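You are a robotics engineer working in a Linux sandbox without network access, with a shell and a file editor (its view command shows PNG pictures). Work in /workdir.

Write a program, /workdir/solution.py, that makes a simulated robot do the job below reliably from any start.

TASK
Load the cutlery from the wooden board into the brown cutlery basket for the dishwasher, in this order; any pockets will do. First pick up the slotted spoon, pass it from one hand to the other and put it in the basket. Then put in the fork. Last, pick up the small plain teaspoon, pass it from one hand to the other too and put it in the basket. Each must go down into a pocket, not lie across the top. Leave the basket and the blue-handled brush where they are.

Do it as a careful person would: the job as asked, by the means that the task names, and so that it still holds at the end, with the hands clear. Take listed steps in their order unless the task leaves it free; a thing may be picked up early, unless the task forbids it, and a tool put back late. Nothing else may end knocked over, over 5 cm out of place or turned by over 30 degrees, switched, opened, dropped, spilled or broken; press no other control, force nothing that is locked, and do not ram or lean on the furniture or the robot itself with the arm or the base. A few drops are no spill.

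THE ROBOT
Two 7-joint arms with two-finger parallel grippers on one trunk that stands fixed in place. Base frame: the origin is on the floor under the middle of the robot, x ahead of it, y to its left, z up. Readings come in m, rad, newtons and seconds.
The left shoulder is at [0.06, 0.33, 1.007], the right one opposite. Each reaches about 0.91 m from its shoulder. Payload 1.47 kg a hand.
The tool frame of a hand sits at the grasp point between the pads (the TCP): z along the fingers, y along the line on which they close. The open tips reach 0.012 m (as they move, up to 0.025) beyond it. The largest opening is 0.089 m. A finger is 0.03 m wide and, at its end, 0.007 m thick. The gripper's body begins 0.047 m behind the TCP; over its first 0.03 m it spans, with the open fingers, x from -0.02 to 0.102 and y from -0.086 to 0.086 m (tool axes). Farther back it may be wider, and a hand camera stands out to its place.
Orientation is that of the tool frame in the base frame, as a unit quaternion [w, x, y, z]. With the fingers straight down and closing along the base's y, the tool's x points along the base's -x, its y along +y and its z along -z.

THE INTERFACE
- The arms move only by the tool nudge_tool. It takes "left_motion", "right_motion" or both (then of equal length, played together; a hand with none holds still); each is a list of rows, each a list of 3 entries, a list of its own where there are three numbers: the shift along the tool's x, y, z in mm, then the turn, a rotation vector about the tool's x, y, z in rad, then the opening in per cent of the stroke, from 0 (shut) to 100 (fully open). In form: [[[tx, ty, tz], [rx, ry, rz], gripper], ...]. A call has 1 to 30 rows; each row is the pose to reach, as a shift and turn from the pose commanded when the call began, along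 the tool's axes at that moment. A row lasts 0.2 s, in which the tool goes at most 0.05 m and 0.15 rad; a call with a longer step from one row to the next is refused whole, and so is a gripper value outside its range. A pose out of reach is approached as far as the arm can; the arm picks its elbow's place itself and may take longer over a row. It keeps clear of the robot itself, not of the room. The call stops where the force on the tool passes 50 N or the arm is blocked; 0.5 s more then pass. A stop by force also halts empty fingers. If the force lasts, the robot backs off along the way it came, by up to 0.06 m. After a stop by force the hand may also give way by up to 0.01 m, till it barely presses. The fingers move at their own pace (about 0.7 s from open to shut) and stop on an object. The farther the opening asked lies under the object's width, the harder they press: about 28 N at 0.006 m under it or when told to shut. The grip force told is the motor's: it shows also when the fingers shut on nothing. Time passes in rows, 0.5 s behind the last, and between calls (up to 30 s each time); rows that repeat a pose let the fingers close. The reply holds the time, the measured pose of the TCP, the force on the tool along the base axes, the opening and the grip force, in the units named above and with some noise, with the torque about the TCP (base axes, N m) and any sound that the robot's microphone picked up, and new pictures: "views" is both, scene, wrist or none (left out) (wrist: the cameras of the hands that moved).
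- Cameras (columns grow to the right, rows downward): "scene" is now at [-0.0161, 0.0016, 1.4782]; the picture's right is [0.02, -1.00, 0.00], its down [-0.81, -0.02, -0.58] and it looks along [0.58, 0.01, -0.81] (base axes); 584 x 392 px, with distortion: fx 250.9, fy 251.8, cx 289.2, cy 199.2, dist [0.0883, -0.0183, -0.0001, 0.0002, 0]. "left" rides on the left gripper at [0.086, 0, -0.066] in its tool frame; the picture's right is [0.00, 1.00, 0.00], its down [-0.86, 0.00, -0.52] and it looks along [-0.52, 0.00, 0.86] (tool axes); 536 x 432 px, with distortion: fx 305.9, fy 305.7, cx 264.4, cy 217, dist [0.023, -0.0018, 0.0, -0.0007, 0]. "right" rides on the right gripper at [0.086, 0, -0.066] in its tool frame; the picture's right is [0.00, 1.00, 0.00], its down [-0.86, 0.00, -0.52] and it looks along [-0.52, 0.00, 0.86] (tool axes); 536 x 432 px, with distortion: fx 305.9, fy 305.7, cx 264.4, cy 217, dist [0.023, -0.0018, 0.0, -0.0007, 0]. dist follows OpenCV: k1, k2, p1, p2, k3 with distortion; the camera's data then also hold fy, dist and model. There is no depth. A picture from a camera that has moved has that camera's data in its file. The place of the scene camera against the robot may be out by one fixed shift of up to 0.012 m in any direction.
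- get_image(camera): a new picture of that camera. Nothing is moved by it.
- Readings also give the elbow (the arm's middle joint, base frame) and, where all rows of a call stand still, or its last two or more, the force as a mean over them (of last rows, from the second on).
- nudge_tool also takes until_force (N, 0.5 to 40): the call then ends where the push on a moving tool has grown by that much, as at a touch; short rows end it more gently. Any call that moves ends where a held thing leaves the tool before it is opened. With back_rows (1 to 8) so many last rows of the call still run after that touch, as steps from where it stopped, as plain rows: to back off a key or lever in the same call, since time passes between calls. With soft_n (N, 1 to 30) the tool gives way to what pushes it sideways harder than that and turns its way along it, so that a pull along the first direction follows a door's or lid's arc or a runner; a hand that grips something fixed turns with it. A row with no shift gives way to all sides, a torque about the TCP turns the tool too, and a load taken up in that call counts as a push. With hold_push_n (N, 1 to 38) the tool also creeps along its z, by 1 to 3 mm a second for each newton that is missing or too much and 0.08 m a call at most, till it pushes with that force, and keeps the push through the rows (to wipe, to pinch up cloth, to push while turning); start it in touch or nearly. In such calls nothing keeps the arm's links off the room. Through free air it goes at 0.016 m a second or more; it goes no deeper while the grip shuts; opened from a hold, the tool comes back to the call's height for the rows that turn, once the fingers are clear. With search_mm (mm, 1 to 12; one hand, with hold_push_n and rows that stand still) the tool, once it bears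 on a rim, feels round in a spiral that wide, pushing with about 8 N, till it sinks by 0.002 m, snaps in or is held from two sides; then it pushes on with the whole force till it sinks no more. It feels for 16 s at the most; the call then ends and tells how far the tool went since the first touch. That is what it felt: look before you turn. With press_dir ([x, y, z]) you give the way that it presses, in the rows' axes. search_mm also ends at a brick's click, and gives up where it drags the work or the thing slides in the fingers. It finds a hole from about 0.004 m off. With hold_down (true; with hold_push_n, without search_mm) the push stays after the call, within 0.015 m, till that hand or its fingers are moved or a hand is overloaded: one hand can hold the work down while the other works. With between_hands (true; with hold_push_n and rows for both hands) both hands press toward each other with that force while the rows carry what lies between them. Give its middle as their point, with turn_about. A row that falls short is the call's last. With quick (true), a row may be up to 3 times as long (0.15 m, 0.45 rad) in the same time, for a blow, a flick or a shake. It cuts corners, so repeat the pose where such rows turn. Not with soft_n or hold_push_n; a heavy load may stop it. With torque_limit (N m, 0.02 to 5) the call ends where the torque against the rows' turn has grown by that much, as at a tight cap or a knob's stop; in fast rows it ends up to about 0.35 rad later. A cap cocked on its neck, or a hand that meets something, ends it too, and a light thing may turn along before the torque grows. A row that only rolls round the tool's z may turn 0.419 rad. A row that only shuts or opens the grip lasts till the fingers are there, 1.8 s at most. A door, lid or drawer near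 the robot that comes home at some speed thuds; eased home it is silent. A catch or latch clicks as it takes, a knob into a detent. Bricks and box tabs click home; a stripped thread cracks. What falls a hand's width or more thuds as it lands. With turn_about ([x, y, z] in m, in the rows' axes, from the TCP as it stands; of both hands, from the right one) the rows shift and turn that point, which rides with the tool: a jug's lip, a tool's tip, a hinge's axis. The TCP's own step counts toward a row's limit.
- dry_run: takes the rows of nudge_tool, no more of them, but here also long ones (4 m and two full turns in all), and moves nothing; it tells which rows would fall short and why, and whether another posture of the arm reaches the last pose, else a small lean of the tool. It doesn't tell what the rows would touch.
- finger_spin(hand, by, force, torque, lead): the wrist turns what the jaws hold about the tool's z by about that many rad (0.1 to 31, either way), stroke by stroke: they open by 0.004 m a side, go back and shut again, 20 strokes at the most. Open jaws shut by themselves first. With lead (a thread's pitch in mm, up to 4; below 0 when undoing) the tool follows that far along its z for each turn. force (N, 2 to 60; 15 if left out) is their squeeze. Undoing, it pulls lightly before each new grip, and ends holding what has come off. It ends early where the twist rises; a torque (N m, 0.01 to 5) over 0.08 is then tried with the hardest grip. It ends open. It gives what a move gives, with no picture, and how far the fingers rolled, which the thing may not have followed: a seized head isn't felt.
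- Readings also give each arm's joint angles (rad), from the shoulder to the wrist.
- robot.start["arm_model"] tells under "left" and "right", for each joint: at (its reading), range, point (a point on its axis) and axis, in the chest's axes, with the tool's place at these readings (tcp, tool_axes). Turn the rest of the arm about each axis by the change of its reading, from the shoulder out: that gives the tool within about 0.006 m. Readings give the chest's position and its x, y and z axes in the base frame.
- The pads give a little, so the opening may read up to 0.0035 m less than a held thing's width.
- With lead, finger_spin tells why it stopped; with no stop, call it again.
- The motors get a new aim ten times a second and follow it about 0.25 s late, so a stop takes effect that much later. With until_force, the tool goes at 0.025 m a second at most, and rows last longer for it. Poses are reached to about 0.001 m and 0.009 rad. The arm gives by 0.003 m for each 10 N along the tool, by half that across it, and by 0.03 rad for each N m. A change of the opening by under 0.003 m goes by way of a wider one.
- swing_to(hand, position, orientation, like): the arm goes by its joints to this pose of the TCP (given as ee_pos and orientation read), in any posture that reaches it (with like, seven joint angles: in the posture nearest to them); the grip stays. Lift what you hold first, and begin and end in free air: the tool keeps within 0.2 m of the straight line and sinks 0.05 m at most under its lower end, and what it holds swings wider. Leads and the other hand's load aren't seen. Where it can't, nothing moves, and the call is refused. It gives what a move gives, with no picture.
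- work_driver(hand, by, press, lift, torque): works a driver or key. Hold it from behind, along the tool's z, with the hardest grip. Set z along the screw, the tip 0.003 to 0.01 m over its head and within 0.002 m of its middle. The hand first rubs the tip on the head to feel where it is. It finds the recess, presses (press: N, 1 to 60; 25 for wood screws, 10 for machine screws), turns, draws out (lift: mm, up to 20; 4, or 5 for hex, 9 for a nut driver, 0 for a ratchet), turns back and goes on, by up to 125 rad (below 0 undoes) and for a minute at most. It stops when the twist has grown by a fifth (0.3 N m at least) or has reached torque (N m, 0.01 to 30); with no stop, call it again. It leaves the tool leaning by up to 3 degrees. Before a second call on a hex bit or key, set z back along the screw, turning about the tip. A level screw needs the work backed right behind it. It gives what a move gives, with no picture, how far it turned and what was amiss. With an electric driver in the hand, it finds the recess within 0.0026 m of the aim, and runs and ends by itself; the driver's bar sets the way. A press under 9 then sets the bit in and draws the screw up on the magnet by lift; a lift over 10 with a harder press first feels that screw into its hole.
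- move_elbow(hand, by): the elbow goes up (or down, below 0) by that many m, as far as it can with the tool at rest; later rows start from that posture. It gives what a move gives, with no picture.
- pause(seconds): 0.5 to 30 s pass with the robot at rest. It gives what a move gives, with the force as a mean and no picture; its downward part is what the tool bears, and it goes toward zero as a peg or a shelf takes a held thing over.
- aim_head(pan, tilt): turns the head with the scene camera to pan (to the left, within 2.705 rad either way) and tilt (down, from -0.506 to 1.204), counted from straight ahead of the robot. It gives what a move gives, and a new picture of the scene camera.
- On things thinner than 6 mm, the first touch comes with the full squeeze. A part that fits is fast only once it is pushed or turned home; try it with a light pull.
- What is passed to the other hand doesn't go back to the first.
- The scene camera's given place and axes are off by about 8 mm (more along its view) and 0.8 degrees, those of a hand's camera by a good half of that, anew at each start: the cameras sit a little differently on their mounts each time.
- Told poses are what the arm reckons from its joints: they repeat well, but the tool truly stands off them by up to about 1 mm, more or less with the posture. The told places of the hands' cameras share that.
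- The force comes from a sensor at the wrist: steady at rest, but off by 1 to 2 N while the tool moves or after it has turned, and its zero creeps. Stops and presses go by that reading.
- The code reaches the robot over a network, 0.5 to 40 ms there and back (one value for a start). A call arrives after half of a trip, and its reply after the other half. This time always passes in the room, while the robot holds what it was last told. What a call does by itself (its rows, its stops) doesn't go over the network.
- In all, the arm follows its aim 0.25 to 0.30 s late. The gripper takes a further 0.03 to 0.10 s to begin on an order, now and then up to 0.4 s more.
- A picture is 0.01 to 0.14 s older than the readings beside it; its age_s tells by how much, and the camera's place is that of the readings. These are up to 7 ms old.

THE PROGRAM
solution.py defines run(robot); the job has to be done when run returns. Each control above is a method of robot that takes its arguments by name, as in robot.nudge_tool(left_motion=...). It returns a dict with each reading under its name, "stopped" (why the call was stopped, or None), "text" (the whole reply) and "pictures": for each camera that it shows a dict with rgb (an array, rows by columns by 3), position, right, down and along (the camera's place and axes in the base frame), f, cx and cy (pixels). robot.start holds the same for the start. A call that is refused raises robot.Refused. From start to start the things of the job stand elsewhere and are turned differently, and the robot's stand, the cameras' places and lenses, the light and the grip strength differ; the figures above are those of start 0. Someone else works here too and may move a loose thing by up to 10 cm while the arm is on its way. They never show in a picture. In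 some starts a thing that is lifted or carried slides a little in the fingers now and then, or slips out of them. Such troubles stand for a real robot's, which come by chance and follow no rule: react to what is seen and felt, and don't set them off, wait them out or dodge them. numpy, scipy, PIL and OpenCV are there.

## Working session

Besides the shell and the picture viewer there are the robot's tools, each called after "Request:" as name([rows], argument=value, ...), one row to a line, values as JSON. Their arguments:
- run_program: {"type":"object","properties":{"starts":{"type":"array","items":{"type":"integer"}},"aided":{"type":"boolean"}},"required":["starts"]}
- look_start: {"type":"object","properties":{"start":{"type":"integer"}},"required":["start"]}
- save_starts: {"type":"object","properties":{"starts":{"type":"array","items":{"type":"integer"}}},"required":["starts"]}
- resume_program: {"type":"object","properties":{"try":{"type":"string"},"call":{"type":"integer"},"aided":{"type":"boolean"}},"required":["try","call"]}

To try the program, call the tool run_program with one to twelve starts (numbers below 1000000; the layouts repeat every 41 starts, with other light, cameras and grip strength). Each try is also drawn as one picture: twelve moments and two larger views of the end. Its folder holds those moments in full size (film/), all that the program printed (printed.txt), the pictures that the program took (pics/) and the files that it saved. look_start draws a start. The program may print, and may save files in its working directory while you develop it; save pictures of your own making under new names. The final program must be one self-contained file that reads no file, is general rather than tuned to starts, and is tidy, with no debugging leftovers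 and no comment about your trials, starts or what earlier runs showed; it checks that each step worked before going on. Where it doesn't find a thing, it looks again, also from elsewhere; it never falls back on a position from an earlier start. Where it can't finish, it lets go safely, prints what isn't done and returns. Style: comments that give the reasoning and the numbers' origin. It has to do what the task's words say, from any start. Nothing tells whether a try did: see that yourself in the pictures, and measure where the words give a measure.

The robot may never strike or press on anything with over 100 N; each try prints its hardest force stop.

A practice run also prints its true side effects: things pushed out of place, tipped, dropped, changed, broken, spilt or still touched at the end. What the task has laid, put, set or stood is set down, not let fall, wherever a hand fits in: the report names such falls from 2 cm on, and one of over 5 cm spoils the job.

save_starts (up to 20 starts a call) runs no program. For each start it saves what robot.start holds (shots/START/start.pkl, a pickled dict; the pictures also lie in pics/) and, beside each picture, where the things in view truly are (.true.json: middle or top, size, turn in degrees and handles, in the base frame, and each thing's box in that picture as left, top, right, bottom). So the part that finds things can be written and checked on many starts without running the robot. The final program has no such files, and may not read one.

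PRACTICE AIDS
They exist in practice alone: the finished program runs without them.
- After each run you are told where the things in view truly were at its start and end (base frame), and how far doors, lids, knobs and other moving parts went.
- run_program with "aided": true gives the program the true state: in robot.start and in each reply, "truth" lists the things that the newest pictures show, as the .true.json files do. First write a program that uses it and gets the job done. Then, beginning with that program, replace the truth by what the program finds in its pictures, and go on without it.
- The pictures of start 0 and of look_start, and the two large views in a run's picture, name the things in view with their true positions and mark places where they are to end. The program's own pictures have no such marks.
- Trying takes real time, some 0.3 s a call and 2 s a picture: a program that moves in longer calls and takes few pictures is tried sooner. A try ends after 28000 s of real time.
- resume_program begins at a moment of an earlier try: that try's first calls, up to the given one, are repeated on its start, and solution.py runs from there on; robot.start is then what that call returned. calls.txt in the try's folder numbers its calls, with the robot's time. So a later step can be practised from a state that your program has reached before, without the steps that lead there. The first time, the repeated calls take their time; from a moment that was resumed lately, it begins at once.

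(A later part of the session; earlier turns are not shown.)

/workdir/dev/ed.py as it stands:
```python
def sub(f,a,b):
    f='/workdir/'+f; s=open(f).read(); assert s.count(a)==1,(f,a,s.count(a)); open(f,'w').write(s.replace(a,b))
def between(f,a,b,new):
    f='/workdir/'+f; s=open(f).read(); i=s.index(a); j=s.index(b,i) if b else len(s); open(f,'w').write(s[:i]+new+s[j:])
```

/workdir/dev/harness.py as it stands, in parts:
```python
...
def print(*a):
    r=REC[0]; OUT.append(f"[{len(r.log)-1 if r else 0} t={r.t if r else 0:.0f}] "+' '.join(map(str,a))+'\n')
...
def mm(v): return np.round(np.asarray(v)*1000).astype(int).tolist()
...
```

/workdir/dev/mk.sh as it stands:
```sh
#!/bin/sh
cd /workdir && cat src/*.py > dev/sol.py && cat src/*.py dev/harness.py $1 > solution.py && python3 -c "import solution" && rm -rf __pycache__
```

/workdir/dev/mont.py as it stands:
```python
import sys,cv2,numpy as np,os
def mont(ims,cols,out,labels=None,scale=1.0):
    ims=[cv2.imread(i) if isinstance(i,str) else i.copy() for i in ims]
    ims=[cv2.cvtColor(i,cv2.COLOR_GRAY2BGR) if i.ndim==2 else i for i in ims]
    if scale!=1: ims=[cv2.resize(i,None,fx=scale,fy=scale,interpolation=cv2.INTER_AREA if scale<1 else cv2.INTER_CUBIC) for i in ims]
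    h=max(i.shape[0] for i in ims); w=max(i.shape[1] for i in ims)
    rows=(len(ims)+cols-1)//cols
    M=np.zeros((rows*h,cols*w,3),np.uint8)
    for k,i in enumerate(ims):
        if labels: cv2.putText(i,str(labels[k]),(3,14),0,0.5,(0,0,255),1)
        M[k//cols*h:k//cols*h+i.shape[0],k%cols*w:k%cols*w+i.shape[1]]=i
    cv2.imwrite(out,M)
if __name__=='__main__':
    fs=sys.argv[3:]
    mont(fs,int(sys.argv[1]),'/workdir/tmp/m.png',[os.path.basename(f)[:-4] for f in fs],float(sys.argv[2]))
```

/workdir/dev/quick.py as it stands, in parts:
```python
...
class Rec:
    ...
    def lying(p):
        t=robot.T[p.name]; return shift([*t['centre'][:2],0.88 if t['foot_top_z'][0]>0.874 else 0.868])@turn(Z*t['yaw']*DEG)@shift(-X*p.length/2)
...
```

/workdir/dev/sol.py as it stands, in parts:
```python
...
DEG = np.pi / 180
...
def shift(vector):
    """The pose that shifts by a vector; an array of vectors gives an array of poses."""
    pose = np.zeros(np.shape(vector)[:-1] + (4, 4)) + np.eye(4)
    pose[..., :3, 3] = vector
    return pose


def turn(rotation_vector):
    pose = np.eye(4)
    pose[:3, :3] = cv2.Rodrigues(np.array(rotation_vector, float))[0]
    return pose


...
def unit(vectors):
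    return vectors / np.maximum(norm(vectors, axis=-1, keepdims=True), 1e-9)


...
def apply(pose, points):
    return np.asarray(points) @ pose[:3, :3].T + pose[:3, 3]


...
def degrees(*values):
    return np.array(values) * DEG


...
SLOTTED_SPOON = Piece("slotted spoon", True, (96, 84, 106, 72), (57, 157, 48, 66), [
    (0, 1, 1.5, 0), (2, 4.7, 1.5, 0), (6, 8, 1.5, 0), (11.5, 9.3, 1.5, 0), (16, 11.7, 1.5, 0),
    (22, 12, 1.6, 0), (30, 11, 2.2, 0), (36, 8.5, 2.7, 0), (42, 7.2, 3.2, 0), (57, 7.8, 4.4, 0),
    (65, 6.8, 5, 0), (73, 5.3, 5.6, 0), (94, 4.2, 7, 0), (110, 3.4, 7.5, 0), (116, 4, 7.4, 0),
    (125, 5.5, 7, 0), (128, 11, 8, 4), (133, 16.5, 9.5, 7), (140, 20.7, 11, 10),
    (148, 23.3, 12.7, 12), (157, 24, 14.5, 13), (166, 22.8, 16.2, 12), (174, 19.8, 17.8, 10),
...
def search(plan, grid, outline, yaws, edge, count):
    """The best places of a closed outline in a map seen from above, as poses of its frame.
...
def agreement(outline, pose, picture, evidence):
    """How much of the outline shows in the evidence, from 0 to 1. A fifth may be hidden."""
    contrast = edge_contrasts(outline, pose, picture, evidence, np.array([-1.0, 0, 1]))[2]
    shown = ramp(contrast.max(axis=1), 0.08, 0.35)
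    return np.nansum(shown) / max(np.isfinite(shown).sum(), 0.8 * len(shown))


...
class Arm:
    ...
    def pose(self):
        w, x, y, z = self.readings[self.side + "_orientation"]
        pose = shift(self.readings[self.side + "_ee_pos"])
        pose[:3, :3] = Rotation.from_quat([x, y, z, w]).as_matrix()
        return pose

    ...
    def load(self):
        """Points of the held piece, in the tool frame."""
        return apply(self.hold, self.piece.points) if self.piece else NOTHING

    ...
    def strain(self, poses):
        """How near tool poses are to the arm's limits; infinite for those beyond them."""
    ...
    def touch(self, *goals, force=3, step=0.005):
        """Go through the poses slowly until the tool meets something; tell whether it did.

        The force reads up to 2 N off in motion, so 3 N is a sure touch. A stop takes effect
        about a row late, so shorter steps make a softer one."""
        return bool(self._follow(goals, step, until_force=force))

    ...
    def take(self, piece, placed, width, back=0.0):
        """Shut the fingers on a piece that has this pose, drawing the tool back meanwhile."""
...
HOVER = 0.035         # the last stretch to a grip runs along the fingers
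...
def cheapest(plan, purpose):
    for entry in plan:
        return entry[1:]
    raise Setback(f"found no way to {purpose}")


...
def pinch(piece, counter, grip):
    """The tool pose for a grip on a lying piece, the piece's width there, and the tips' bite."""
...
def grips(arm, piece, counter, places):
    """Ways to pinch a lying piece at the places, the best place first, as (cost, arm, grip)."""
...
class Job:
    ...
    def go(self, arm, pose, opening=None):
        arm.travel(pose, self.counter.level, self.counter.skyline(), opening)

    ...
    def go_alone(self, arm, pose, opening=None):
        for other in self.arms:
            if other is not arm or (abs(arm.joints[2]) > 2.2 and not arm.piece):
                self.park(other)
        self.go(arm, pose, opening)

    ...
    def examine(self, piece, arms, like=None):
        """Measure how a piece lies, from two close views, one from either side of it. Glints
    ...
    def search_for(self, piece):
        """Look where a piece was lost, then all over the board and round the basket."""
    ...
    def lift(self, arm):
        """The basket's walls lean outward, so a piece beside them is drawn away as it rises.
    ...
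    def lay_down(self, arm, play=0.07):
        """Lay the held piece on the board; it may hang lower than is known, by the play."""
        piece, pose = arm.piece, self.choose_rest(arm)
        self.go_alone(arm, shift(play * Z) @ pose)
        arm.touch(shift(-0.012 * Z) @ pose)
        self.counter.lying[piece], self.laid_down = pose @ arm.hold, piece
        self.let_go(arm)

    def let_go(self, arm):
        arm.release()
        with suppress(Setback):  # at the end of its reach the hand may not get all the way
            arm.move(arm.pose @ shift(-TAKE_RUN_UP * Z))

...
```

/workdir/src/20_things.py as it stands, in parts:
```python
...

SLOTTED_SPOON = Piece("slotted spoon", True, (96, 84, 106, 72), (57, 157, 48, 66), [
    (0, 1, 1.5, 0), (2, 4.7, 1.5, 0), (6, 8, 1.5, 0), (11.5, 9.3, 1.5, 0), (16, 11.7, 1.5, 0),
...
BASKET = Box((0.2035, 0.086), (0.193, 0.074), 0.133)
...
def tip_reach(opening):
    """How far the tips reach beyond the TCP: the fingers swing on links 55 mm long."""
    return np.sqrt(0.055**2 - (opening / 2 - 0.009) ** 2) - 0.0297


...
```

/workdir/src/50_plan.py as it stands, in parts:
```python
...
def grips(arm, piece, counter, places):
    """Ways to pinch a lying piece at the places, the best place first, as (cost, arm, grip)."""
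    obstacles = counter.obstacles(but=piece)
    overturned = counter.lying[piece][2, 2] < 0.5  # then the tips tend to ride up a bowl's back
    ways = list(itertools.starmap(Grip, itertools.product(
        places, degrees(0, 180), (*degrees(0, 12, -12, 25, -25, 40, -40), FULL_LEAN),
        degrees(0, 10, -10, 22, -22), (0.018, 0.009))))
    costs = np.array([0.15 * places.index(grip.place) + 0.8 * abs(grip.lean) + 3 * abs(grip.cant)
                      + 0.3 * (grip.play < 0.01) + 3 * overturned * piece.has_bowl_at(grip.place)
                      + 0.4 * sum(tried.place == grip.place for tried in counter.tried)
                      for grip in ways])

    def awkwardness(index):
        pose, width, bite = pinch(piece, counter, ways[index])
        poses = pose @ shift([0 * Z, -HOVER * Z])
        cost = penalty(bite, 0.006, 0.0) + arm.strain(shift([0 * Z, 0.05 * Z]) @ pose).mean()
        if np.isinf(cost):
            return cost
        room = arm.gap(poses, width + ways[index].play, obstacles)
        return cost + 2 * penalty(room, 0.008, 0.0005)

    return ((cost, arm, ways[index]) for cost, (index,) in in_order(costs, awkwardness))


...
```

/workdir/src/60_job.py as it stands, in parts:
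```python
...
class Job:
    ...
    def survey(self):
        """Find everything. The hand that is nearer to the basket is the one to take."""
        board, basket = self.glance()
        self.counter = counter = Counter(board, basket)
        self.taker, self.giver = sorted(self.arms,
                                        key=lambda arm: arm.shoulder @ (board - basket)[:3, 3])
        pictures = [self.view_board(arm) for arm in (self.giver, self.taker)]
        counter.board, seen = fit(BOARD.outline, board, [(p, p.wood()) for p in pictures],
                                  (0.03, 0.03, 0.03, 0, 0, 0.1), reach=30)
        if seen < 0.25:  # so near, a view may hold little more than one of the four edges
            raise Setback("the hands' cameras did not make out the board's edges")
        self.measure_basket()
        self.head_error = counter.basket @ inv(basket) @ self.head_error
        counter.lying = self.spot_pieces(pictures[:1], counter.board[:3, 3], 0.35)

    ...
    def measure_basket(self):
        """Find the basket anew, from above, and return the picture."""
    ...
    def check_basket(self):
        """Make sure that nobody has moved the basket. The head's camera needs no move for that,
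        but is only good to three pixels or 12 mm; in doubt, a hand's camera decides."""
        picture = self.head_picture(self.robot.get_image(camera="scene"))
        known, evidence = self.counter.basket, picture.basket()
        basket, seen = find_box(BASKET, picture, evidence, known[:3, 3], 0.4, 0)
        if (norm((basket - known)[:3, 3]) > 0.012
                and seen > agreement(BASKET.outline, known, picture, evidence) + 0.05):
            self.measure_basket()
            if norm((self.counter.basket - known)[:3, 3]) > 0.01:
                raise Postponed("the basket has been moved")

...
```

```bash
cd /workdir; ls runs/036_start76/pics/*.png | head; python3 - <<'E'
import pickle
L=pickle.load(open('/workdir/runs/035_start76/log.pkl','rb'))[0]
rows=L[118][1]['left_motion']; print(rows[:4])
open('solution.py','w').write(f'''
def run(robot):
    def show(r): print(r["t"],r["left_ee_pos"],r["left_grip_width"],r["left_grasp_force"],r["stopped"],[(t["centre"],t["yaw"],t["tilt"],t["foot_top_z"]) for t in r["truth"] if "slot" in t["name"]])
    show(robot.nudge_tool(left_motion=[[[0,0,0],[0,0,0],0]]*12,views="wrist"))
    for k in range(6):
        show(robot.nudge_tool(left_motion={rows[1:2]},views="wrist"))
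''')
E
python3 dev/mont.py 2 1 runs/036_start76/pics/*left.png 2>&1 | tail -1;  python3 dev/mont.py 2 1 $(ls runs/036_start76/pics/*left.png | head -1) runs/035_start76/pics/141_scene.png
```

```text
runs/036_start76/pics/142_left.png
runs/036_start76/pics/143_left.png
runs/036_start76/pics/145_left.png
runs/036_start76/pics/146_left.png
runs/036_start76/pics/147_left.png
runs/036_start76/pics/148_left.png
[[[2.4540980558962477, -0.022648030267746755, 1.3945268879089756], [-2.3459001753485433e-17, 2.413084426795445e-17, 2.1849167068368613e-17], 0.0], [[2.798548725344463, -3.0059499578883875, 3.5967261550529095], [0.05278498680130321, -0.08584242780417639, 0.044455871805791414], 0.0], [[3.142999394792345, -5.989251885509694, 5.798925422197176], [0.09959929439716543, -0.17639392065793566, 0.0841370577503666], 0.0], [[3.4874500642405604, -8.972553813130613, 8.001124689341], [0.14011653131927712, -0.2711565232233213, 0.11887652523633549], 0.0]]
```

Request:
resume_program(try="035_start76", call=115, aided=true)

```text
start 76: the program ran to its end; ended at 210 s after 7 calls; force stops 0; side effects: slotted spoon is still touched; picture: runs/037_start76/film.png
truly, at the start (base frame, m): slotted spoon middle [0.423, -0.339, 0.89], turned 67.0 degrees; cutlery basket middle [0.593, 0.253, 0.934], turned -116.0 degrees; fork middle [0.615, -0.149, 0.89], turned -98.0 degrees; teaspoon middle [0.57, -0.36, 0.887], turned 0.0 degrees
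truly, at the end (base frame, m): slotted spoon middle [0.573, 0.176, 1.137], turned 65.0 degrees; cutlery basket middle [0.593, 0.253, 0.934], turned -116.0 degrees; fork middle [0.615, -0.149, 0.89], turned -98.0 degrees; teaspoon middle [0.57, -0.36, 0.887], turned 0.0 degrees
205.7 [0.596, 0.1555, 1.1817] 0.0481 27.9 None [([0.61, 0.184, 1.122], -118.0, 94, [1.027, 1.216])]
206.4 [0.5938, 0.1577, 1.1853] 0.0481 28.2 None [([0.604, 0.183, 1.123], 31.0, 89, [1.028, 1.217])]
207.1 [0.5922, 0.1614, 1.1893] 0.0481 27.6 None [([0.597, 0.183, 1.125], 52.0, 85, [1.029, 1.22])]
207.8 [0.5902, 0.1647, 1.1934] 0.0481 27.6 None [([0.591, 0.181, 1.127], 58.0, 80, [1.032, 1.223])]
208.6 [0.5884, 0.1678, 1.1969] 0.0481 27.5 None [([0.585, 0.18, 1.13], 60.0, 75, [1.035, 1.225])]
209.4 [0.5863, 0.1715, 1.2005] 0.0481 28.1 None [([0.578, 0.178, 1.133], 62.0, 71, [1.039, 1.227])]
210.2 [0.584, 0.1753, 1.2047] 0.0481 27.6 None [([0.573, 0.176, 1.137], 65.0, 66, [1.044, 1.23])]
```

View /workdir/tmp/m.png

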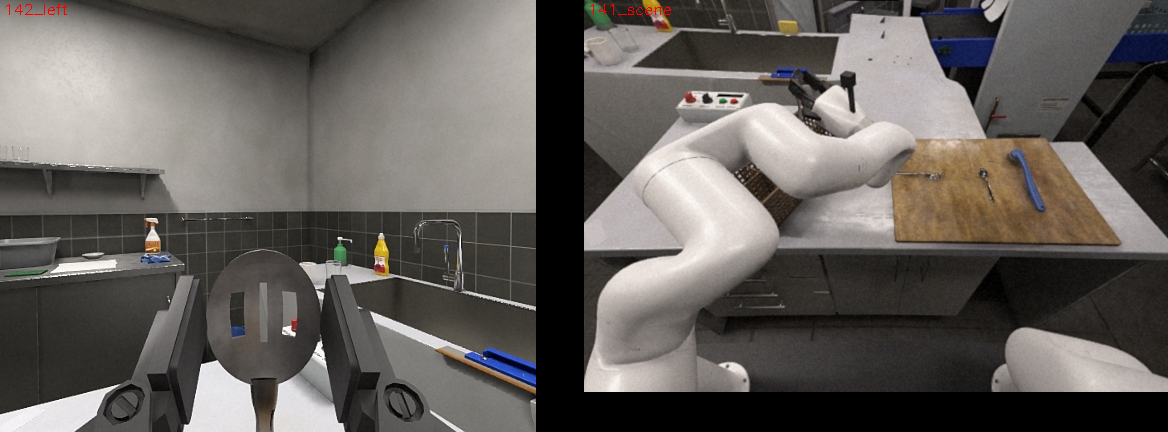

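```bash
cd /workdir/dev; cat > s2.py <<'E'
import sys,glob,pickle,re; from sol import *
np.set_printoptions(suppress=True,linewidth=200)
def tp(r,h):
    w,x,y,z=r[h+'_orientation']; P=shift(r[h+'_ee_pos']); P[:3,:3]=Rotation.from_quat([x,y,z,w]).as_matrix(); return P
from collections import Counter as C
st=C()
for d in sorted(glob.glob('../runs/0[23]?_start*')):
    try: L=pickle.load(open(d+'/log.pkl','rb'))[0]; T=open(d+'/out.txt').read()
    except Exception: continue
    inj={int(m)+1 for m in re.findall(r'\[(\d+) t=\d+\] INJECT',T)}
    for m in re.finditer(r'\[(\d+) t=\d+\] +\. take (\w+) ([a-z ]+) w=([\d.]+)',T):
        k,h,name,w=int(m[1]),m[2],m[3],float(m[4]); last=None; end='?'
        kind=name[:4]+('-inline' if w<4.5 else '-bowl' if w>26 else '-wide' if w>12.5 else '-neck')
        for i in range(k,len(L)):
            n,kw,r=L[i]
            if h+'_ee_pos' not in r: continue
            if i in inj: end='inj'; break
            if kw.get(h+'_motion') and kw[h+'_motion'][-1][2]>0: end='ok'; break
            P=tp(r,h)
            if r[h+'_grip_width']<0.0012 or r[h+'_grasp_force']<5: end='lost'+('-early' if i<=k+1 else ''); break
            t=[t for t in r.get('truth',[]) if t['name']==name]
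            if not t: continue
            c=apply(inv(P),t[0]['centre'])
            if last is not None and norm(c-last)>0.005: print(d[8:],i,kind,'from',np.round(last*1e3),'by',np.round((c-last)*1e3),'g',np.round(-P[2,:3],1),'w',lw,r[h+'_grip_width'],'uf' if 'until_force' in kw else '','stop' if r['stopped'] else ''); st[kind,'slid']+=1
            last=c; lw=r[h+'_grip_width']
        st[kind,end]+=1
for k in sorted({k[0] for k in st}): print(k,{e:n for (kk,e),n in st.items() if kk==k})
E
python3 s2.py
```

```text
021_start12 106 slot-wide from [-36.  -0.  38.] by [ 7.  0. 13.] g [ 0.4 -0.   0.9] w 0.018 0.0176  
021_start12 151 slot-wide from [-38.   0.  26.] by [ 4.  0. 14.] g [0.2 0.  1. ] w 0.0176 0.0173  
021_start12 158 slot-wide from [-30.   0.  47.] by [14. -0. 15.] g [-1.  -0.   0.3] w 0.0173 0.0169 uf stop
021_start5 134 slot-wide from [36.  1. 38.] by [-7. -0. 12.] g [-0.4 -0.   0.9] w 0.0179 0.0176  
021_start5 143 slot-wide from [28.  0. 50.] by [-3. -0.  5.] g [-0.4 -0.   0.9] w 0.0176 0.0176  
021_start5 144 slot-wide from [25. -0. 55.] by [ 10.  -0. -16.] g [-0.4 -0.   0.9] w 0.0176 0.0173 uf stop
022_start48 80 slot-wide from [38. -1. 39.] by [-8.  0. 13.] g [-0.4  0.   0.9] w 0.0187 0.0187  
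022_start48 82 slot-wide from [31. -0. 52.] by [-4.  1.  5.] g [ 0.9 -0.   0.5] w 0.0187 0.0184  
022_start56 81 slot-wide from [36. -1. 38.] by [-7. -1. 13.] g [-0.4  0.   0.9] w 0.0183 0.018  
022_start56 111 slot-wide from [38. -1. 26.] by [-3.  1. 14.] g [-0.2 -0.   1. ] w 0.018 0.0177  
022_start56 113 slot-wide from [35. -1. 40.] by [-10.   1.  13.] g [ 1.  -0.   0.3] w 0.0177 0.0177  
022_start56 118 slot-wide from [26.  0. 54.] by [-6. -0.  5.] g [ 1.  -0.   0.3] w 0.0177 0.017 uf stop
023_start89 81 slot-wide from [36.  0. 38.] by [-7. -0. 13.] g [-0.4  0.   0.9] w 0.0179 0.0179  
023_start89 132 slot-wide from [35.  0. 38.] by [-6. -0. 12.] g [-0.4 -0.   0.9] w 0.0177 0.0177  
023_start89 134 slot-wide from [29.  0. 50.] by [-9. -1. 10.] g [0.9 0.  0.5] w 0.0177 0.0172  
023_start89 143 slot-wide from [20.  0. 60.] by [-9. -0.  6.] g [-0.6 -0.1  0.8] w 0.0172 0.0172  
024_start100 55 slot-inline from [ 1.  3. 84.] by [-3.  1.  4.] g [-0.2  0.1  1. ] w 0.0028 0.0028  
024_start100 130 fork-wide from [-63.  -6.  24.] by [-17. -27.   8.] g [-1.   0.   0.3] w 0.0216 0.002 uf stop
024_start100 210 teas-inline from [-0.  1. 59.] by [ 3.  9. 22.] g [-0.2 -0.   1. ] w 0.0036 0.0028  
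024_start92 150 teas-inline from [-1.  1. 57.] by [-4. -0.  4.] g [-0.2 -0.   1. ] w 0.0036 0.0036  
024_start93 85 slot-inline from [ 1.  4. 83.] by [-5.  1.  5.] g [-0.   0.1  1. ] w 0.0028 0.0028  
029_start71 57 slot-inline from [-0.  4. 87.] by [ 0.  4. 25.] g [-0.   0.1  1. ] w 0.0029 0.0024 uf stop
030_start75 83 slot-inline from [-1.  4. 85.] by [4. 1. 3.] g [0.3 0.1 0.9] w 0.0029 0.0029  
030_start76 131 fork-neck from [-0. -0. 14.] by [ 2.  0. -5.] g [ 0. -0.  1.] w 0.0076 0.0076  
032_start19 161 slot-wide from [36. -0. 38.] by [-5.  0. 10.] g [-0.4 -0.   0.9] w 0.0185 0.0185  
032_start19 272 slot-wide from [39. -1. 26.] by [-1.  1.  8.] g [-0.2  0.   1. ] w 0.018 0.018  
032_start22 97 slot-wide from [-36.  -1.  38.] by [ 7. -0. 13.] g [0.4 0.  0.9] w 0.0181 0.0181  
032_start22 123 slot-wide from [-45.   0.  15.] by [ 1. -0. 16.] g [-0.  0.  1.] w 0.0208 0.0208  
032_start22 125 slot-wide from [-44.   0.  31.] by [17.  2. 29.] g [-1.   0.   0.3] w 0.0208 0.0192  
032_start27 66 slot-wide from [37.  1. 39.] by [-6. -1. 13.] g [-0.4 -0.   0.9] w 0.0187 0.0185  
032_start27 68 slot-wide from [31. -0. 52.] by [-8.  0.  4.] g [0.9 0.  0.5] w 0.0185 0.0161  
034_start17 77 slot-bowl from [-62.  -1.  22.] by [4. 1. 9.] g [-1.  0. -0.] w 0.048 0.048  
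035_start3 120 slot-inline from [-1.  3. 85.] by [-2.  1.  6.] g [-0.3  0.   0.9] w 0.0028 0.0028  
fork-neck {'lost': 2, 'ok': 18, 'slid': 1}
fork-wide {'lost': 14, 'ok': 69, 'inj': 4, 'lost-early': 4, 'slid': 1}
slot-bowl {'lost-early': 1, 'ok': 9, 'slid': 1, 'lost': 2}
slot-inline {'ok': 61, 'inj': 3, 'lost': 3, 'slid': 5}
slot-neck {'ok': 98, 'inj': 3, 'lost': 8, 'lost-early': 5}
slot-wide {'ok': 9, 'slid': 23, 'lost': 9, 'lost-early': 2}
teas-bowl {'ok': 1, 'lost': 1}
teas-inline {'lost': 12, 'ok': 50, 'inj': 3, 'slid': 2}
teas-neck {'lost': 17, 'lost-early': 5, 'ok': 129, 'inj': 1}
```

```bash
cd /workdir; python3 - <<'E'
import glob,re,numpy as np
S=[];D=[]
for f in sorted(glob.glob('runs/02[89]*/out.txt')+glob.glob('runs/03*/out.txt')):
    T=open(f).read().splitlines()
    for i,l in enumerate(T):
        if 'head_picture' in l and i>5 and 'find_box' in T[i+1]:
            s=float(re.search(r'seen ([\d.]+)',T[i+1])[1]); S.append(s)
            if 'find_box' in T[i+2] or 'slipped' in T[i+2] and s<0.35: D.append((f[5:-8],s))
print(len(S),np.percentile(S,[0,5,10,25,50,75,100]),D)
E
for r in 032_start19:140:165 032_start22:86:128 023_start89:75:146; do IFS=:; set -- $r; unset IFS; echo $1; grep -E "choose_grip|take|slipped|put_in|turn_up" runs/$1/out.txt | awk -F'[[ ]' -v a=$2 -v b=$3 '$2>=a && $2<=b' | cut -c1-100; done
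```

```text
120 [0.17  0.683 0.807 0.97  0.99  1.    1.   ] [('035_start76', 0.21)]
032_start19
[142 t=274]   . choose_grip left place 0.048 side/lean/cant [0.0, 55.0, 0.0] play 0.018 cpu=6.0
[148 t=285]   . choose_grip left place 0.048 side/lean/cant [0.0, 25.0, 0.0] play 0.018 cpu=2.1
[160 t=309]   . take left slotted spoon w=18.5 at [497, -199, 910] cpu=0.0
[163 t=314] slotted spoon: it slipped out of the left hand
032_start22
[96 t=188]   . take left slotted spoon w=18.1 at [485, -132, 910] cpu=0.0
[99 t=195] slotted spoon: it slipped out of the left hand
[110 t=209]   . choose_grip left place 0.048 side/lean/cant [180.0, 0.0, 0.0] play 0.018 cpu=6.8
[122 t=240]   . take left slotted spoon w=20.8 at [602, -68, 906] cpu=0.0
[126 t=249]   . turn_upright  cpu=0.2
[128 t=251] slotted spoon: it slipped out of the left hand
023_start89
[80 t=161]   . take left slotted spoon w=17.9 at [523, -80, 909] cpu=0.0
[83 t=167] slotted spoon: it slipped out of the left hand
[101 t=201]   . choose_grip left place 0.096 side/lean/cant [0.0, 12.0, 0.0] play 0.018 cpu=0.4
[119 t=228]   . choose_grip left place 0.048 side/lean/cant [0.0, 25.0, 0.0] play 0.018 cpu=3.1
[131 t=251]   . take left slotted spoon w=17.7 at [558, -93, 909] cpu=0.0
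[135 t=259]   . turn_upright  cpu=0.3
[138 t=261]   . turn_upright  cpu=0.1
[141 t=263]   . turn_upright  cpu=0.1
```

```bash
cd /workdir; python3 - <<'E'
import glob,re,pickle
for f in sorted(glob.glob('runs/01[6-9]*/out.txt')+glob.glob('runs/0[23]*/out.txt')):
    T=open(f).read().splitlines(); g=None
    for i,l in enumerate(T):
        if 'choose_grip' in l: g=re.search(r'place (.*?) play|place (.*?) cpu',l); g=g and (g[1] or g[2]).replace('side/lean/cant','')
        m=re.search(r'\[(\d+) .*take left slotted spoon w=([\d.]+)',l)
        if m and float(m[2])>12:
            nxt=[x for x in T[i+1:] if '  . ' not in x][:1]
            k=int(m[1]); e=int(re.match(r'\[(\d+)',nxt[0])[1])
            L=pickle.load(open(f[:-7]+'log.pkl','rb'))[0]
            ws=[round(r['left_grip_width']*1e3,1) for n,kw,r in L[k:min(e+1,k+14)] if 'left_grip_width' in r]
            tl=[t['tilt'] for n,kw,r in L[k-4:k-2] for t in r.get('truth',[]) if 'slot' in t['name']][-1:]
            print(f[5:-8],g,tl,ws[:7],nxt[0].split('] ')[1][-28:],sum('slipped' in x for x in T))
E
```

```text
016_start14 0.048  [0.0, 12.0, 0.0] [0] [17.5, 17.5, 17.5, 0.0] slipped out of the left hand 2
018_start4 0.048  [0.0, 25.0, 0.0] [0] [18.5, 18.5, 16.8, 16.8, 0.0] slipped out of the left hand 3
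018_start4 0.048  [180.0, -25.0, 0.0] [0] [17.5, 17.5, 17.5, 17.5, 17.5, 35.3, 35.3] tted spoon foot [126, 25, 20 3
019_start10 0.048  [0.0, 25.0, 0.0] [1] [18.5, 17.9, 0.0] slipped out of the left hand 6
019_start10 0.048  [180.0, -25.0, 0.0] [0] [17.5, 17.5, 0.0] slipped out of the left hand 6
019_start10 0.048  [0.0, 25.0, 0.0] [0] [18.5, 17.9, 16.8, 16.8, 16.8, 16.8, 16.8] slipped out of the left hand 6
019_start13 0.048  [0.0, 25.0, 0.0] [0] [18.1, 18.1, 18.1, 18.1, 18.1, 18.1, 35.5] slotted spoon: in the basket 4
019_start14 0.057  [0.0, 55.0, 0.0] [5] [16.4, 16.4, 16.4, 16.4, 16.4, 16.4, 34.3] slotted spoon: in the basket 3
019_start18 0.048  [180.0, -12.0, 0.0] [0] [17.2, 17.2, 16.8, 16.8, 16.8, 16.8, 16.4] slotted spoon: in the basket 7
019_start19 0.057  [180.0, -25.0, 0.0] [169] [16.3, 16.3, 16.3, 16.3, 16.3, 16.3, 16.3] slotted spoon: in the basket 3
020_start9 0.048  [0.0, 12.0, 0.0] [13] [18.0, 18.0, 18.0, 18.0, 18.0, 18.0, 35.3] slotted spoon: in the basket 6
021_start12 0.048  [180.0, -25.0, 0.0] [0] [18.0, 17.6, 0.0] slipped out of the left hand 1
021_start12 0.048  [180.0, -12.0, 0.0] [0] [17.6, 17.3, 17.3, 17.3, 17.3, 16.9, 34.9] slotted spoon: in the basket 1
021_start5 0.048  [0.0, 25.0, 0.0] [0] [17.9, 17.6, 17.6, 17.6, 17.6, 17.6] g on its way into the pocket 0
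021_start5 0.057  [180.0, -40.0, 0.0] [0] [16.3, 16.3, 16.3, 16.3, 16.3, 16.3, 34.4] slotted spoon: in the basket 0
022_start48 0.048  [0.0, 25.0, 0.0] [0] [18.7, 18.7, 18.4]  go the way that was planned 2
022_start56 0.048  [0.0, 25.0, 0.0] [0] [18.3, 18.0, 0.0] slipped out of the left hand 5
022_start56 0.048  [0.0, 12.0, 0.0] [0] [18.0, 17.7, 17.7, 17.7, 17.7, 17.0, 35.3] slotted spoon: in the basket 5
023_start89 0.048  [0.0, 25.0, 0.0] [0] [17.9, 17.9, 0.0] slipped out of the left hand 1
023_start89 0.048  [0.0, 25.0, 0.0] [0] [17.7, 17.7, 17.2, 17.2]  go the way that was planned 1
032_start14 0.048  [0.0, 25.0, 0.0] [0] [17.5, 17.5, 17.5, 17.5, 17.5, 17.5, 35.1] slotted spoon: in the basket 1
032_start19 0.048  [180.0, -25.0, 0.0] [0] [17.3, 17.3, 16.8, 16.8, 0.0] slipped out of the left hand 4
032_start19 0.084  [0.0, -12.0, 0.0] [10] [16.3, 16.3, 16.3, 16.3, 16.3, 34.8, 34.8]  and has been laid down anew 4
032_start19 0.048  [0.0, 25.0, 0.0] [0] [18.5, 18.5, 0.0] slipped out of the left hand 4
032_start19 0.048  [0.0, 25.0, 0.0] [0] [18.5, 0.0] slipped out of the left hand 4
032_start19 0.048  [180.0, -12.0, 0.0] [0] [16.8, 16.8, 0.0] slipped out of the left hand 4
032_start19 0.048  [0.0, 12.0, 0.0] [0] [18.0, 18.0, 18.0, 18.0, 18.0, 18.0, 18.0] slotted spoon: in the basket 4
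032_start22 0.048  [180.0, -25.0, 0.0] [0] [18.1, 18.1, 0.0] slipped out of the left hand 2
032_start22 0.048  [180.0, 0.0, 0.0] [1] [20.8, 20.8, 19.2, 19.2, 0.0] slipped out of the left hand 2
032_start27 0.048  [0.0, 25.0, 0.0] [0] [18.7, 18.5, 16.1, 16.1, 0.0] slipped out of the left hand 4
034_start12 0.157  [0.0, 0.0, 0.0] [174] [47.2, 0.0] slipped out of the left hand 1
034_start12 0.157  [180.0, 0.0, 0.0] [175] [47.9, 47.9, 47.9, 47.9, 47.9, 47.9, 47.9] slotted spoon: in the basket 1
034_start15 0.157  [0.0, 0.0, 0.0] [175] [48.0, 48.0, 48.0, 48.0, 48.0, 48.0, 48.0] slotted spoon: in the basket 0
034_start17 0.157  [0.0, 0.0, 0.0] [175] [48.0, 48.0, 48.0, 48.0, 48.0, 48.0, 48.0] slotted spoon: in the basket 0
034_start5 0.157  [0.0, 0.0, 0.0] [175] [48.0, 48.0, 48.0, 48.0, 48.0, 48.0, 48.0] slotted spoon: in the basket 0
034_start9 0.157  [180.0, 0.0, 0.0] [175] [48.1, 48.1, 48.1, 48.1, 48.1, 48.1, 66.1] slotted spoon: in the basket 2
035_start12 0.157  [180.0, 12.0, 0.0] [0] [47.5, 47.5, 47.5, 47.5, 47.5, 47.5, 65.5] slotted spoon: in the basket 0
035_start14 0.157  [0.0, 0.0, 0.0] [0] [47.6, 47.6, 47.6, 47.6, 47.6, 47.6, 65.5] slotted spoon: in the basket 2
035_start22 0.157  [0.0, 0.0, 0.0] [0] [47.5, 47.5, 47.5, 47.5, 47.5, 47.5, 47.5] slotted spoon: in the basket 0
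035_start28 0.157  [180.0, 25.0, 0.0] [0] [47.7, 47.7, 0.0] slipped out of the left hand 2
035_start28 0.157  [0.0, -25.0, 0.0] [0] [47.7, 47.7, 47.7, 47.7, 47.7, 47.7, 47.7] slotted spoon: in the basket 2
035_start76 0.157  [0.0, 25.0, 0.0] [0] [48.1, 48.1, 48.1, 0.0] slipped out of the left hand 2
```

```bash
cd /workdir; cat > dev/x_ends.py <<'E'

def _ld(s):
    c=s.counter; rng=np.random.default_rng(int(REC[0].t*1000)); arm=s.taker
    while TRIALS:
        piece,place,lean=TRIALS[-1]; s.passed.add(piece)
        if piece not in c.lying: s.search_for(piece)
        s.examine(piece,[arm]); c.eyes.clear()
        G=[g for _,_,g in grips(arm,piece,c,[place]) if abs(g.lean*np.cos(g.side)-lean*DEG)<0.01 and g.cant==0 and g.play>0.01]
        real=bool(G)
        if not G:
            if s.laid_down=='x': TRIALS.pop(); s.laid_down=None; continue
            G=[cheapest(grips(arm,piece,c,piece.necks),'g')[1]]
        else: TRIALS.pop()
        g=G[0]; pose,w,b=pinch(piece,c,g); up=c.lying[piece][2,2]
        s.go_alone(arm,pose@shift(-HOVER*Z),w+g.play)
        arm.touch(pose@shift(-0.012*Z)) or arm.touch(pose@shift(0.01*Z),step=0.003)
        if real: print('TRIAL',piece.name,place,lean,f'up {up:.1f}')
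        arm.take(piece,c.lying[piece],w,max(tip_reach(w)-tip_reach(arm.opening),0)); del c.lying[piece]
        at=lambda: apply(inv(arm.pose),REC[0].T[piece.name]['centre']); a0=at(); w0=arm.opening
        s.lift(arm)
        if real:
            p0=arm.pose; h=arm.hold[:3,0]*np.sign(piece.length/2-place); d=p0[:3,:3]@h
            r=unit(np.cross(d,-Z))*np.arccos(-d[2]); goals=[shift(p0[:3,3]+0.15*Z)@turn(Z*a)@turn(r)@shift(-p0[:3,3])@p0 for a in degrees(*range(0,360,30))]
            s.go(arm,min(goals,key=lambda q:arm.strain(q)+0.1*norm(q-p0))); s.robot.pause(seconds=8)
            print('HELD',mm([w0*10,arm.opening*10]),mm(at()-a0)); s.go(arm,shift(0.04*Z)@p0); arm.touch(shift(-0.04*Z)@p0,force=2); c.lying[piece]=shift(-0.03*Z)@p0@arm.hold; s.let_go(arm); s.laid_down=None
        else: s.lay_down(arm,0.02); s.laid_down='x'
    s.to_do.clear()
TRIALS=[(SLOTTED_SPOON,p,l) for p in(0.057,0.066) for l in(0,12,25,40,55)]
Job.load_next=_ld
E
sh dev/mk.sh dev/x_ends.py
```

```text
(no output)
```

Request:
run_program(starts=[5,15,17], aided=true)

```text
start 5: the program ran to its end; ended at 454 s after 238 calls; force stops 0; side effects: none; picture: runs/038_start5/film.png
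truly, at the start (base frame, m): slotted spoon middle [0.655, 0.046, 0.89], turned 176.0 degrees; cutlery basket middle [0.641, 0.602, 0.934], turned -67.0 degrees; fork middle [0.57, 0.202, 0.89], turned 127.0 degrees; teaspoon middle [0.62, -0.024, 0.887], turned 0.0 degrees; large wooden board middle [0.64, -0.014, 0.874], turned -90.0 degrees; dish brush middle [0.64, -0.144, 0.9], turned 0.0 degrees
truly, at the end (base frame, m): slotted spoon middle [0.691, 0.107, 0.89], turned -80.0 degrees; cutlery basket middle [0.641, 0.602, 0.934], turned -67.0 degrees; fork middle [0.57, 0.202, 0.89], turned 127.0 degrees; teaspoon middle [0.62, -0.024, 0.887], turned 0.0 degrees
truly, parts that move: top bench drawer unit drawer slides from 0 (shut) to 475 (open) mm: 0 at the start, 0 to 0 on the way, 0 at the end; second bench drawer unit drawer slides from 0 (shut) to 475 (open) mm: 0 at the start, 0 to 0 on the way, 0 at the end; red stop button slides from 0 (shut) to 4 (open) mm: -0 at the start, -0 to -0 on the way, -0 at the end

start 15: the program ran to its end; ended at 427 s after 240 calls; force stops 0; side effects: none; picture: runs/038_start15/film.png
truly, at the start (base frame, m): slotted spoon middle [0.405, -0.124, 0.89], turned -82.0 degrees; cutlery basket middle [0.607, 0.303, 0.934], turned -61.0 degrees; fork middle [0.517, -0.03, 0.89], turned -94.0 degrees; teaspoon middle [0.57, -0.178, 0.887], turned 0.0 degrees; large wooden board middle [0.59, -0.168, 0.874], turned -90.0 degrees
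truly, at the end (base frame, m): slotted spoon middle [0.642, 0.07, 0.89], turned 60.0 degrees; cutlery basket middle [0.607, 0.303, 0.934], turned -61.0 degrees; fork middle [0.517, -0.03, 0.89], turned -94.0 degrees; teaspoon middle [0.57, -0.178, 0.887], turned 0.0 degrees
truly, parts that move: top bench drawer unit drawer slides from 0 (shut) to 475 (open) mm: 0 at the start, 0 to 0 on the way, 0 at the end; left bench cupboard door turns from 0 (shut) to 108 (open) degrees: 0 at the start, 0 to 0 on the way, 0 at the end; second bench drawer unit drawer slides from 0 (shut) to 475 (open) mm: 0 at the start, 0 to 0 on the way, 0 at the end

start 17: the program ran to its end; ended at 534 s after 294 calls; force stops 0; side effects: slotted spoon was dropped, not set down; slotted spoon was let fall 8 cm into its place; picture: runs/038_start17/film.png
truly, at the start (base frame, m): slotted spoon middle [0.559, -0.055, 0.89], turned 33.0 degrees; cutlery basket middle [0.676, 0.23, 0.934], turned -90.0 degrees; fork middle [0.532, 0.099, 0.89], turned 175.0 degrees; teaspoon middle [0.666, -0.17, 0.887], turned 0.0 degrees
truly, at the end (base frame, m): slotted spoon middle [0.54, -0.127, 0.89], turned 45.0 degrees; cutlery basket middle [0.676, 0.23, 0.934], turned -90.0 degrees; fork middle [0.532, 0.099, 0.89], turned 175.0 degrees; teaspoon middle [0.666, -0.17, 0.887], turned 0.0 degrees
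truly, parts that move: left bench cupboard door turns from 0 (shut) to 108 (open) degrees: 0 at the start, 0 to 0 on the way, 0 at the end; right bench cupboard door turns from 0 (shut) to 108 (open) degrees: 0 at the start, 0 to 0 on the way, 0 at the end
```

```bash
cd /workdir; for d in $(ls -d runs/* | tail -3); do echo == $d; grep -v "  \. " $d/out.txt | sed 's/^\[[0-9]* t=[0-9]*\]//; s/slotted spoon//' | tr '\n' ' ' | sed 's/TRIAL/\n/g' | cut -c1-200; echo; done
```

```text
== runs/038_start15
 
  0.066 25 up 1.0  HELD [165, 165] [0, 0, 0]  
  0.066 12 up 1.0  HELD [165, 165] [0, 1, 0]  
  0.066 0 up 1.0  HELD [165, 165] [1, 0, 0]  
  0.057 25 up 1.0  HELD [165, 165] [0, 0, 1]  
  0.057 12 up 1.0  HELD [165, 165] [-1, 0, 0]  
  0.057 0 up 1.0  HELD [173, 173] [1, 0, 0]  END cpu 66 

== runs/038_start17
 
  0.066 40 up 1.0  HELD [164, 164] [1, 0, 1]  : it slipped out of the left hand  
  0.066 25 up 1.0  : it slipped out of the left hand  
  0.066 12 up 1.0  HELD [164, 164] [-1, 0, 3]  
  0.066 0 up 1.0  HELD [164, 164] [0, 1, 1]  : it slipped out of the left hand  
  0.057 25 up 1.0  HELD [164, 164] [0, 0, 0]  
  0.057 12 up 1.0  HELD [164, 164] [0, 0, 0]  
  0.057 0 up 1.0  : it slipped out of the left hand  END cpu 89 

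== runs/038_start5
 
  0.066 25 up 1.0  HELD [163, 163] [-2, 0, 0]  
  0.066 12 up 1.0  HELD [163, 163] [0, -1, 1]  
  0.066 0 up 1.0  HELD [163, 163] [-1, 0, 0]  
  0.057 40 up 1.0  HELD [163, 163] [-1, -1, 0]  
  0.057 25 up 1.0  HELD [163, 163] [-1, 0, 1]  
  0.057 12 up 1.0  HELD [163, 163] [1, 1, 1]  
  0.057 0 up 1.0  HELD [176, 176] [2, 0, 14]  END cpu 62 
```

```bash
cd /workdir; grep -c slipped runs/*_start17/out.txt; grep -n -B3 slipped runs/038_start17/out.txt | cut -c1-110; python3 - <<'E'
import pickle,re
L=pickle.load(open('/workdir/runs/038_start17/log.pkl','rb'))[0]
for m in re.finditer(r'\[(\d+) .*slipped',open('/workdir/runs/038_start17/out.txt').read()):
    k=int(m[1])
    for i in range(k-3,k+1):
        n,kw,r=L[i]
        if 'left_grip_width' in r: print(i,n,len(kw.get('left_motion',[])),r['t'],r['left_ee_pos'],r['left_grip_width'],r['left_grasp_force'],str(r['stopped'])[:60],[(t['centre'],t['tilt'],t.get('foot_top_z')) for t in r['truth'] if 'slot' in t['name']])
E
```

```text
runs/018_start17/out.txt:4
runs/034_start17/out.txt:0
runs/038_start17/out.txt:4
18-[57 t=89] TRIAL slotted spoon 0.066 40 up 1.0
19-[58 t=91]   . take left slotted spoon w=16.4 at [600, -51, 909] cpu=0.0
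20-[62 t=105] HELD [164, 164] [1, 0, 1]
21:[64 t=110] slotted spoon: it slipped out of the left hand
--
26-[94 t=170]   . touch left hit=True left [0, 0, 9] w=33.5 cpu=0.0
27-[94 t=170] TRIAL slotted spoon 0.066 25 up 1.0
28-[95 t=171]   . take left slotted spoon w=16.4 at [595, -64, 909] cpu=0.0
29:[98 t=176] slotted spoon: it slipped out of the left hand
--
47-[169 t=320]   . touch left hit=False left [0, 0, 0] w=27.6 cpu=0.0
48-[170 t=322]   . touch left hit=True left [0, 0, 9] w=27.6 cpu=0.0
49-[171 t=323]   . take left slotted spoon w=10.8 at [569, -103, 906] cpu=0.0
50:[174 t=325] slotted spoon: it slipped out of the left hand
--
83-[286 t=521]   . touch left hit=True left [0, 0, 9] w=33.5 cpu=0.0
84-[286 t=521] TRIAL slotted spoon 0.057 0 up 1.0
85-[287 t=523]   . take left slotted spoon w=17.6 at [599, -50, 905] cpu=0.0
86:[290 t=528] slotted spoon: it slipped out of the left hand
61 nudge_tool 19 96.5 [0.5996, -0.0511, 1.0892] 0.0164 28.0 None [([0.597, -0.07, 1.052], 90, [0.958, 1.147])]
62 pause 0 105.0 [0.5997, -0.0511, 1.089] 0.0164 28.6 None [([0.597, -0.07, 1.052], 90, [0.958, 1.147])]
64 nudge_tool 19 109.6 [0.5981, -0.0521, 0.9824] 0.0 22.7 stopped in row 19 (left hand): the held thing left the tool; [([0.62, -0.047, 0.89], 0, [0.879, 0.901])]
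95 nudge_tool 5 171.4 [0.595, -0.0644, 0.9093] 0.0164 28.0 None [([0.62, -0.047, 0.89], 0, [0.879, 0.901])]
96 nudge_tool 1 172.3 [0.5948, -0.0652, 0.9399] 0.0164 27.6 None [([0.62, -0.048, 0.92], 0, [0.91, 0.931])]
98 nudge_tool 18 175.5 [0.5955, -0.065, 1.06] 0.0 22.5 stopped in row 14 (left hand): the held thing left the tool; [([0.569, -0.106, 0.89], 0, [0.879, 0.901])]
171 nudge_tool 5 323.4 [0.569, -0.1031, 0.9056] 0.0108 27.4 None [([0.568, -0.104, 0.89], 0, [0.879, 0.901])]
172 nudge_tool 1 324.1 [0.5686, -0.1024, 0.9342] 0.008 2.0 None [([0.564, -0.11, 0.89], 0, [0.879, 0.901])]
174 nudge_tool 7 325.2 [0.5684, -0.1038, 0.9361] 0.0 22.3 stopped in row 2 (left hand): the held thing left the tool;  [([0.564, -0.11, 0.89], 0, [0.879, 0.901])]
287 nudge_tool 5 523.3 [0.5993, -0.0504, 0.9053] 0.0176 27.8 None [([0.635, -0.037, 0.89], 0, [0.879, 0.901])]
288 nudge_tool 1 524.1 [0.5995, -0.0503, 0.9358] 0.0176 28.6 None [([0.635, -0.037, 0.92], 0, [0.909, 0.931])]
290 nudge_tool 18 527.6 [0.6003, -0.0504, 1.0609] 0.0 23.0 stopped in row 14 (left hand): the held thing left the tool; [([0.54, -0.127, 0.89], 0, [0.879, 0.901])]
```

```bash
cd /workdir; python3 - <<'E'
import sys; sys.path.insert(0,'dev')
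from ed import *
sub('src/20_things.py','(57, 157, 48, 66)','(66, 157, 60)')
sub('src/50_plan.py','''    overturned = counter.lying[piece][2, 2] < 0.5  # then the tips tend to ride up a bowl's back
''','''    overturned = counter.lying[piece][2, 2] < 0.5  # then the tips may ride up a bowl's back
''')
sub('src/50_plan.py','3 * overturned *','0.8 * overturned *')
between('src/60_job.py','''        if (norm((basket - known)[:3, 3]) > 0.012''','''            self.measure_basket()
            if norm(''','''        enough = max(agreement(BASKET.outline, known, picture, evidence) + 0.05, 0.35)  # one side
        if norm((basket - known)[:3, 3]) > 0.012 and seen > enough:
''')
E
sed -n '/def check_basket/,/def spot/p' src/60_job.py; awk 'length>100' src/*.py; sh dev/mk.sh; cd dev; python3 p3.py 0 1 "list(range(40))+[a+41*k for a in (3,28,32,33,37,39) for k in range(1,3)]" | cut -c1-150
```

```text
    def check_basket(self):
        """Make sure that nobody has moved the basket. The head's camera needs no move for that,
        but is only good to three pixels or 12 mm; in doubt, a hand's camera decides."""
        picture = self.head_picture(self.robot.get_image(camera="scene"))
        known, evidence = self.counter.basket, picture.basket()
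        basket, seen = find_box(BASKET, picture, evidence, known[:3, 3], 0.4, 0)
        enough = max(agreement(BASKET.outline, known, picture, evidence) + 0.05, 0.35)  # one side
        if norm((basket - known)[:3, 3]) > 0.012 and seen > enough:
            self.measure_basket()
            if norm((self.counter.basket - known)[:3, 3]) > 0.01:
                raise Postponed("the basket has been moved")

    def spot_pieces(self, pictures, centre, within):
0 [ 0.6  -0.24] -79 up 0.084 REST [ 0.49 -0.28] -0 cpu 2+0 -> l 0.066 [ 0 55  0] low 0.2 short 1 tilt 10
1 [ 0.65 -0.23] -112 up NOGRIP
2 [0.6  0.09] -128 dn l 0.157 [180   0   0] low 0.4 short 0 tilt 0
3 [ 0.55 -0.24] -2 up l 0.066 [180 -40   0] low 0.8 short 0 tilt 20
4 [0.65 0.26] -135 up l 0.157 [0 0 0] low 0.7 short 0 tilt 10
5 [0.68 0.29] 105 up l 0.157 [0 0 0] low 0.4 short -0 tilt 10
6 [0.63 0.06] -34 dn l 0.157 [ 0 12  0] low 0.9 short 0 tilt 20
7 [ 0.54 -0.05] 51 dn l 0.157 [180   0   0] low 0.1 short -0 tilt 0
8 [0.55 0.11] -17 up l 0.157 [0 0 0] low 0.4 short -0 tilt 10
9 [0.63 0.17] -162 dn l 0.157 [180   0   0] low 0.1 short 0 tilt 0
10 [0.47 0.09] 150 up l 0.157 [180   0  10] low 0.4 short -0 tilt 10
11 [ 0.67 -0.05] -29 up l 0.06 [ 0 25  0] low 1.1 short 13 tilt 10
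12 [ 0.57 -0.03] -94 up l 0.157 [0 0 0] low 0.4 short 0 tilt 10
13 [0.63 0.07] 62 up l 0.157 [0 0 0] low 0.4 short -0 tilt 10
14 [0.61 0.04] 124 up l 0.157 [0 0 0] low 0.4 short 0 tilt 10
15 [ 0.64 -0.04] 115 up l 0.157 [0 0 0] low 0.4 short 0 tilt 10
16 [0.5  0.13] -53 up l 0.157 [0 0 0] low 0.4 short 0 tilt 10
17 [ 0.63 -0.06] 40 up l 0.157 [  0   0 -10] low 0.3 short -0 tilt 10
18 [0.64 0.13] 134 up l 0.157 [180   0  10] low 0.4 short -0 tilt 10
19 [ 0.56 -0.02] -12 up l 0.157 [0 0 0] low 0.4 short -0 tilt 10
20 [ 0.67 -0.13] -153 up l 0.157 [  0 -25  10] low 0.0 short -0 tilt 0
21 [0.6  0.04] -139 dn l 0.157 [0 0 0] low 0.1 short -0 tilt 0
22 [ 0.62 -0.13] 16 dn l 0.06 [180 -25   0] low 0.8 short 1 tilt 20
23 [0.67 0.2 ] 147 up l 0.157 [180  12   0] low 0.3 short 0 tilt 0
24 [0.58 0.07] -47 up l 0.157 [0 0 0] low 0.4 short -0 tilt 10
25 [ 0.46 -0.01] -122 dn l 0.157 [0 0 0] low 0.5 short 0 tilt 10
26 [ 0.55 -0.05] -110 dn l 0.157 [180   0   0] low 0.2 short -0 tilt 0
27 [ 0.64 -0.04] -165 dn l 0.157 [0 0 0] low 0.1 short 0 tilt 0
28 [ 0.52 -0.01] 175 up l 0.157 [  0   0 -10] low 0.4 short -0 tilt 10
29 [0.56 0.03] -162 dn l 0.157 [0 0 0] low 0.1 short 0 tilt 0
30 [0.43 0.05] 113 up l 0.157 [0 0 0] low 0.4 short -0 tilt 10
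31 [ 0.58 -0.04] -149 dn l 0.157 [0 0 0] low 0.1 short 0 tilt 0
32 [ 0.6  -0.08] 179 up l 0.157 [180  55  10] low 0.0 short -0 tilt 0
33 [ 0.66 -0.33] 151 up l 0.157 [180  40   0] low 0.1 short 0 tilt 0
34 [ 0.52 -0.04] -152 up l 0.157 [0 0 0] low 0.4 short -0 tilt 10
35 [ 0.53 -0.08] 104 up l 0.157 [0 0 0] low 0.4 short 0 tilt 10
36 [ 0.58 -0.04] -1 dn l 0.157 [ 0 12  0] low 0.6 short -0 tilt 0
37 [ 0.56 -0.06] 20 dn l 0.157 [180   0   0] low 0.1 short -0 tilt 0
38 [ 0.58 -0.09] -38 dn 0.084 REST [ 0.62 -0.09] 20 cpu 2+0 -> l 0.066 [180 -40   0] low 1.3 short 13 tilt 10
39 [ 0.53 -0.16] -154 up l 0.157 [0 0 0] low 0.4 short 0 tilt 10
3 [ 0.61 -0.31] -168 up NOGRIP
3 [ 0.66 -0.22] 77 up 0.157 REST [ 0.54 -0.11] -60 cpu 1+1 -> l 0.157 [ 0 12  0] low 0.0 short -0 tilt 0
28 [ 0.67 -0.09] -123 dn NOGRIP
28 [ 0.62 -0.12] -160 up l 0.157 [  0 -25   0] low 0.3 short 0 tilt 0
32 [ 0.55 -0.24] 86 dn l 0.157 [  0 -12   0] low 0.1 short 0 tilt 10
32 [ 0.59 -0.24] -108 dn NOGRIP
33 [ 0.7  -0.26] 4 dn NOGRIP
33 [ 0.54 -0.25] 159 up l 0.157 [180  12   0] low 0.3 short -0 tilt 0
37 [0.59 0.01] -25 dn l 0.157 [0 0 0] low 0.1 short -0 tilt 0
37 [ 0.53 -0.02] -159 dn l 0.157 [0 0 0] low 0.1 short 0 tilt 0
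39 [ 0.69 -0.14] 170 dn l 0.157 [180  25   0] low 0.1 short 0 tilt 10
39 [ 0.65 -0.11] -136 dn 0.096 REST [ 0.54 -0.17] 0 cpu 1+0 -> l 0.066 [ 0 55  0] low 0.6 short 1 tilt 10
```

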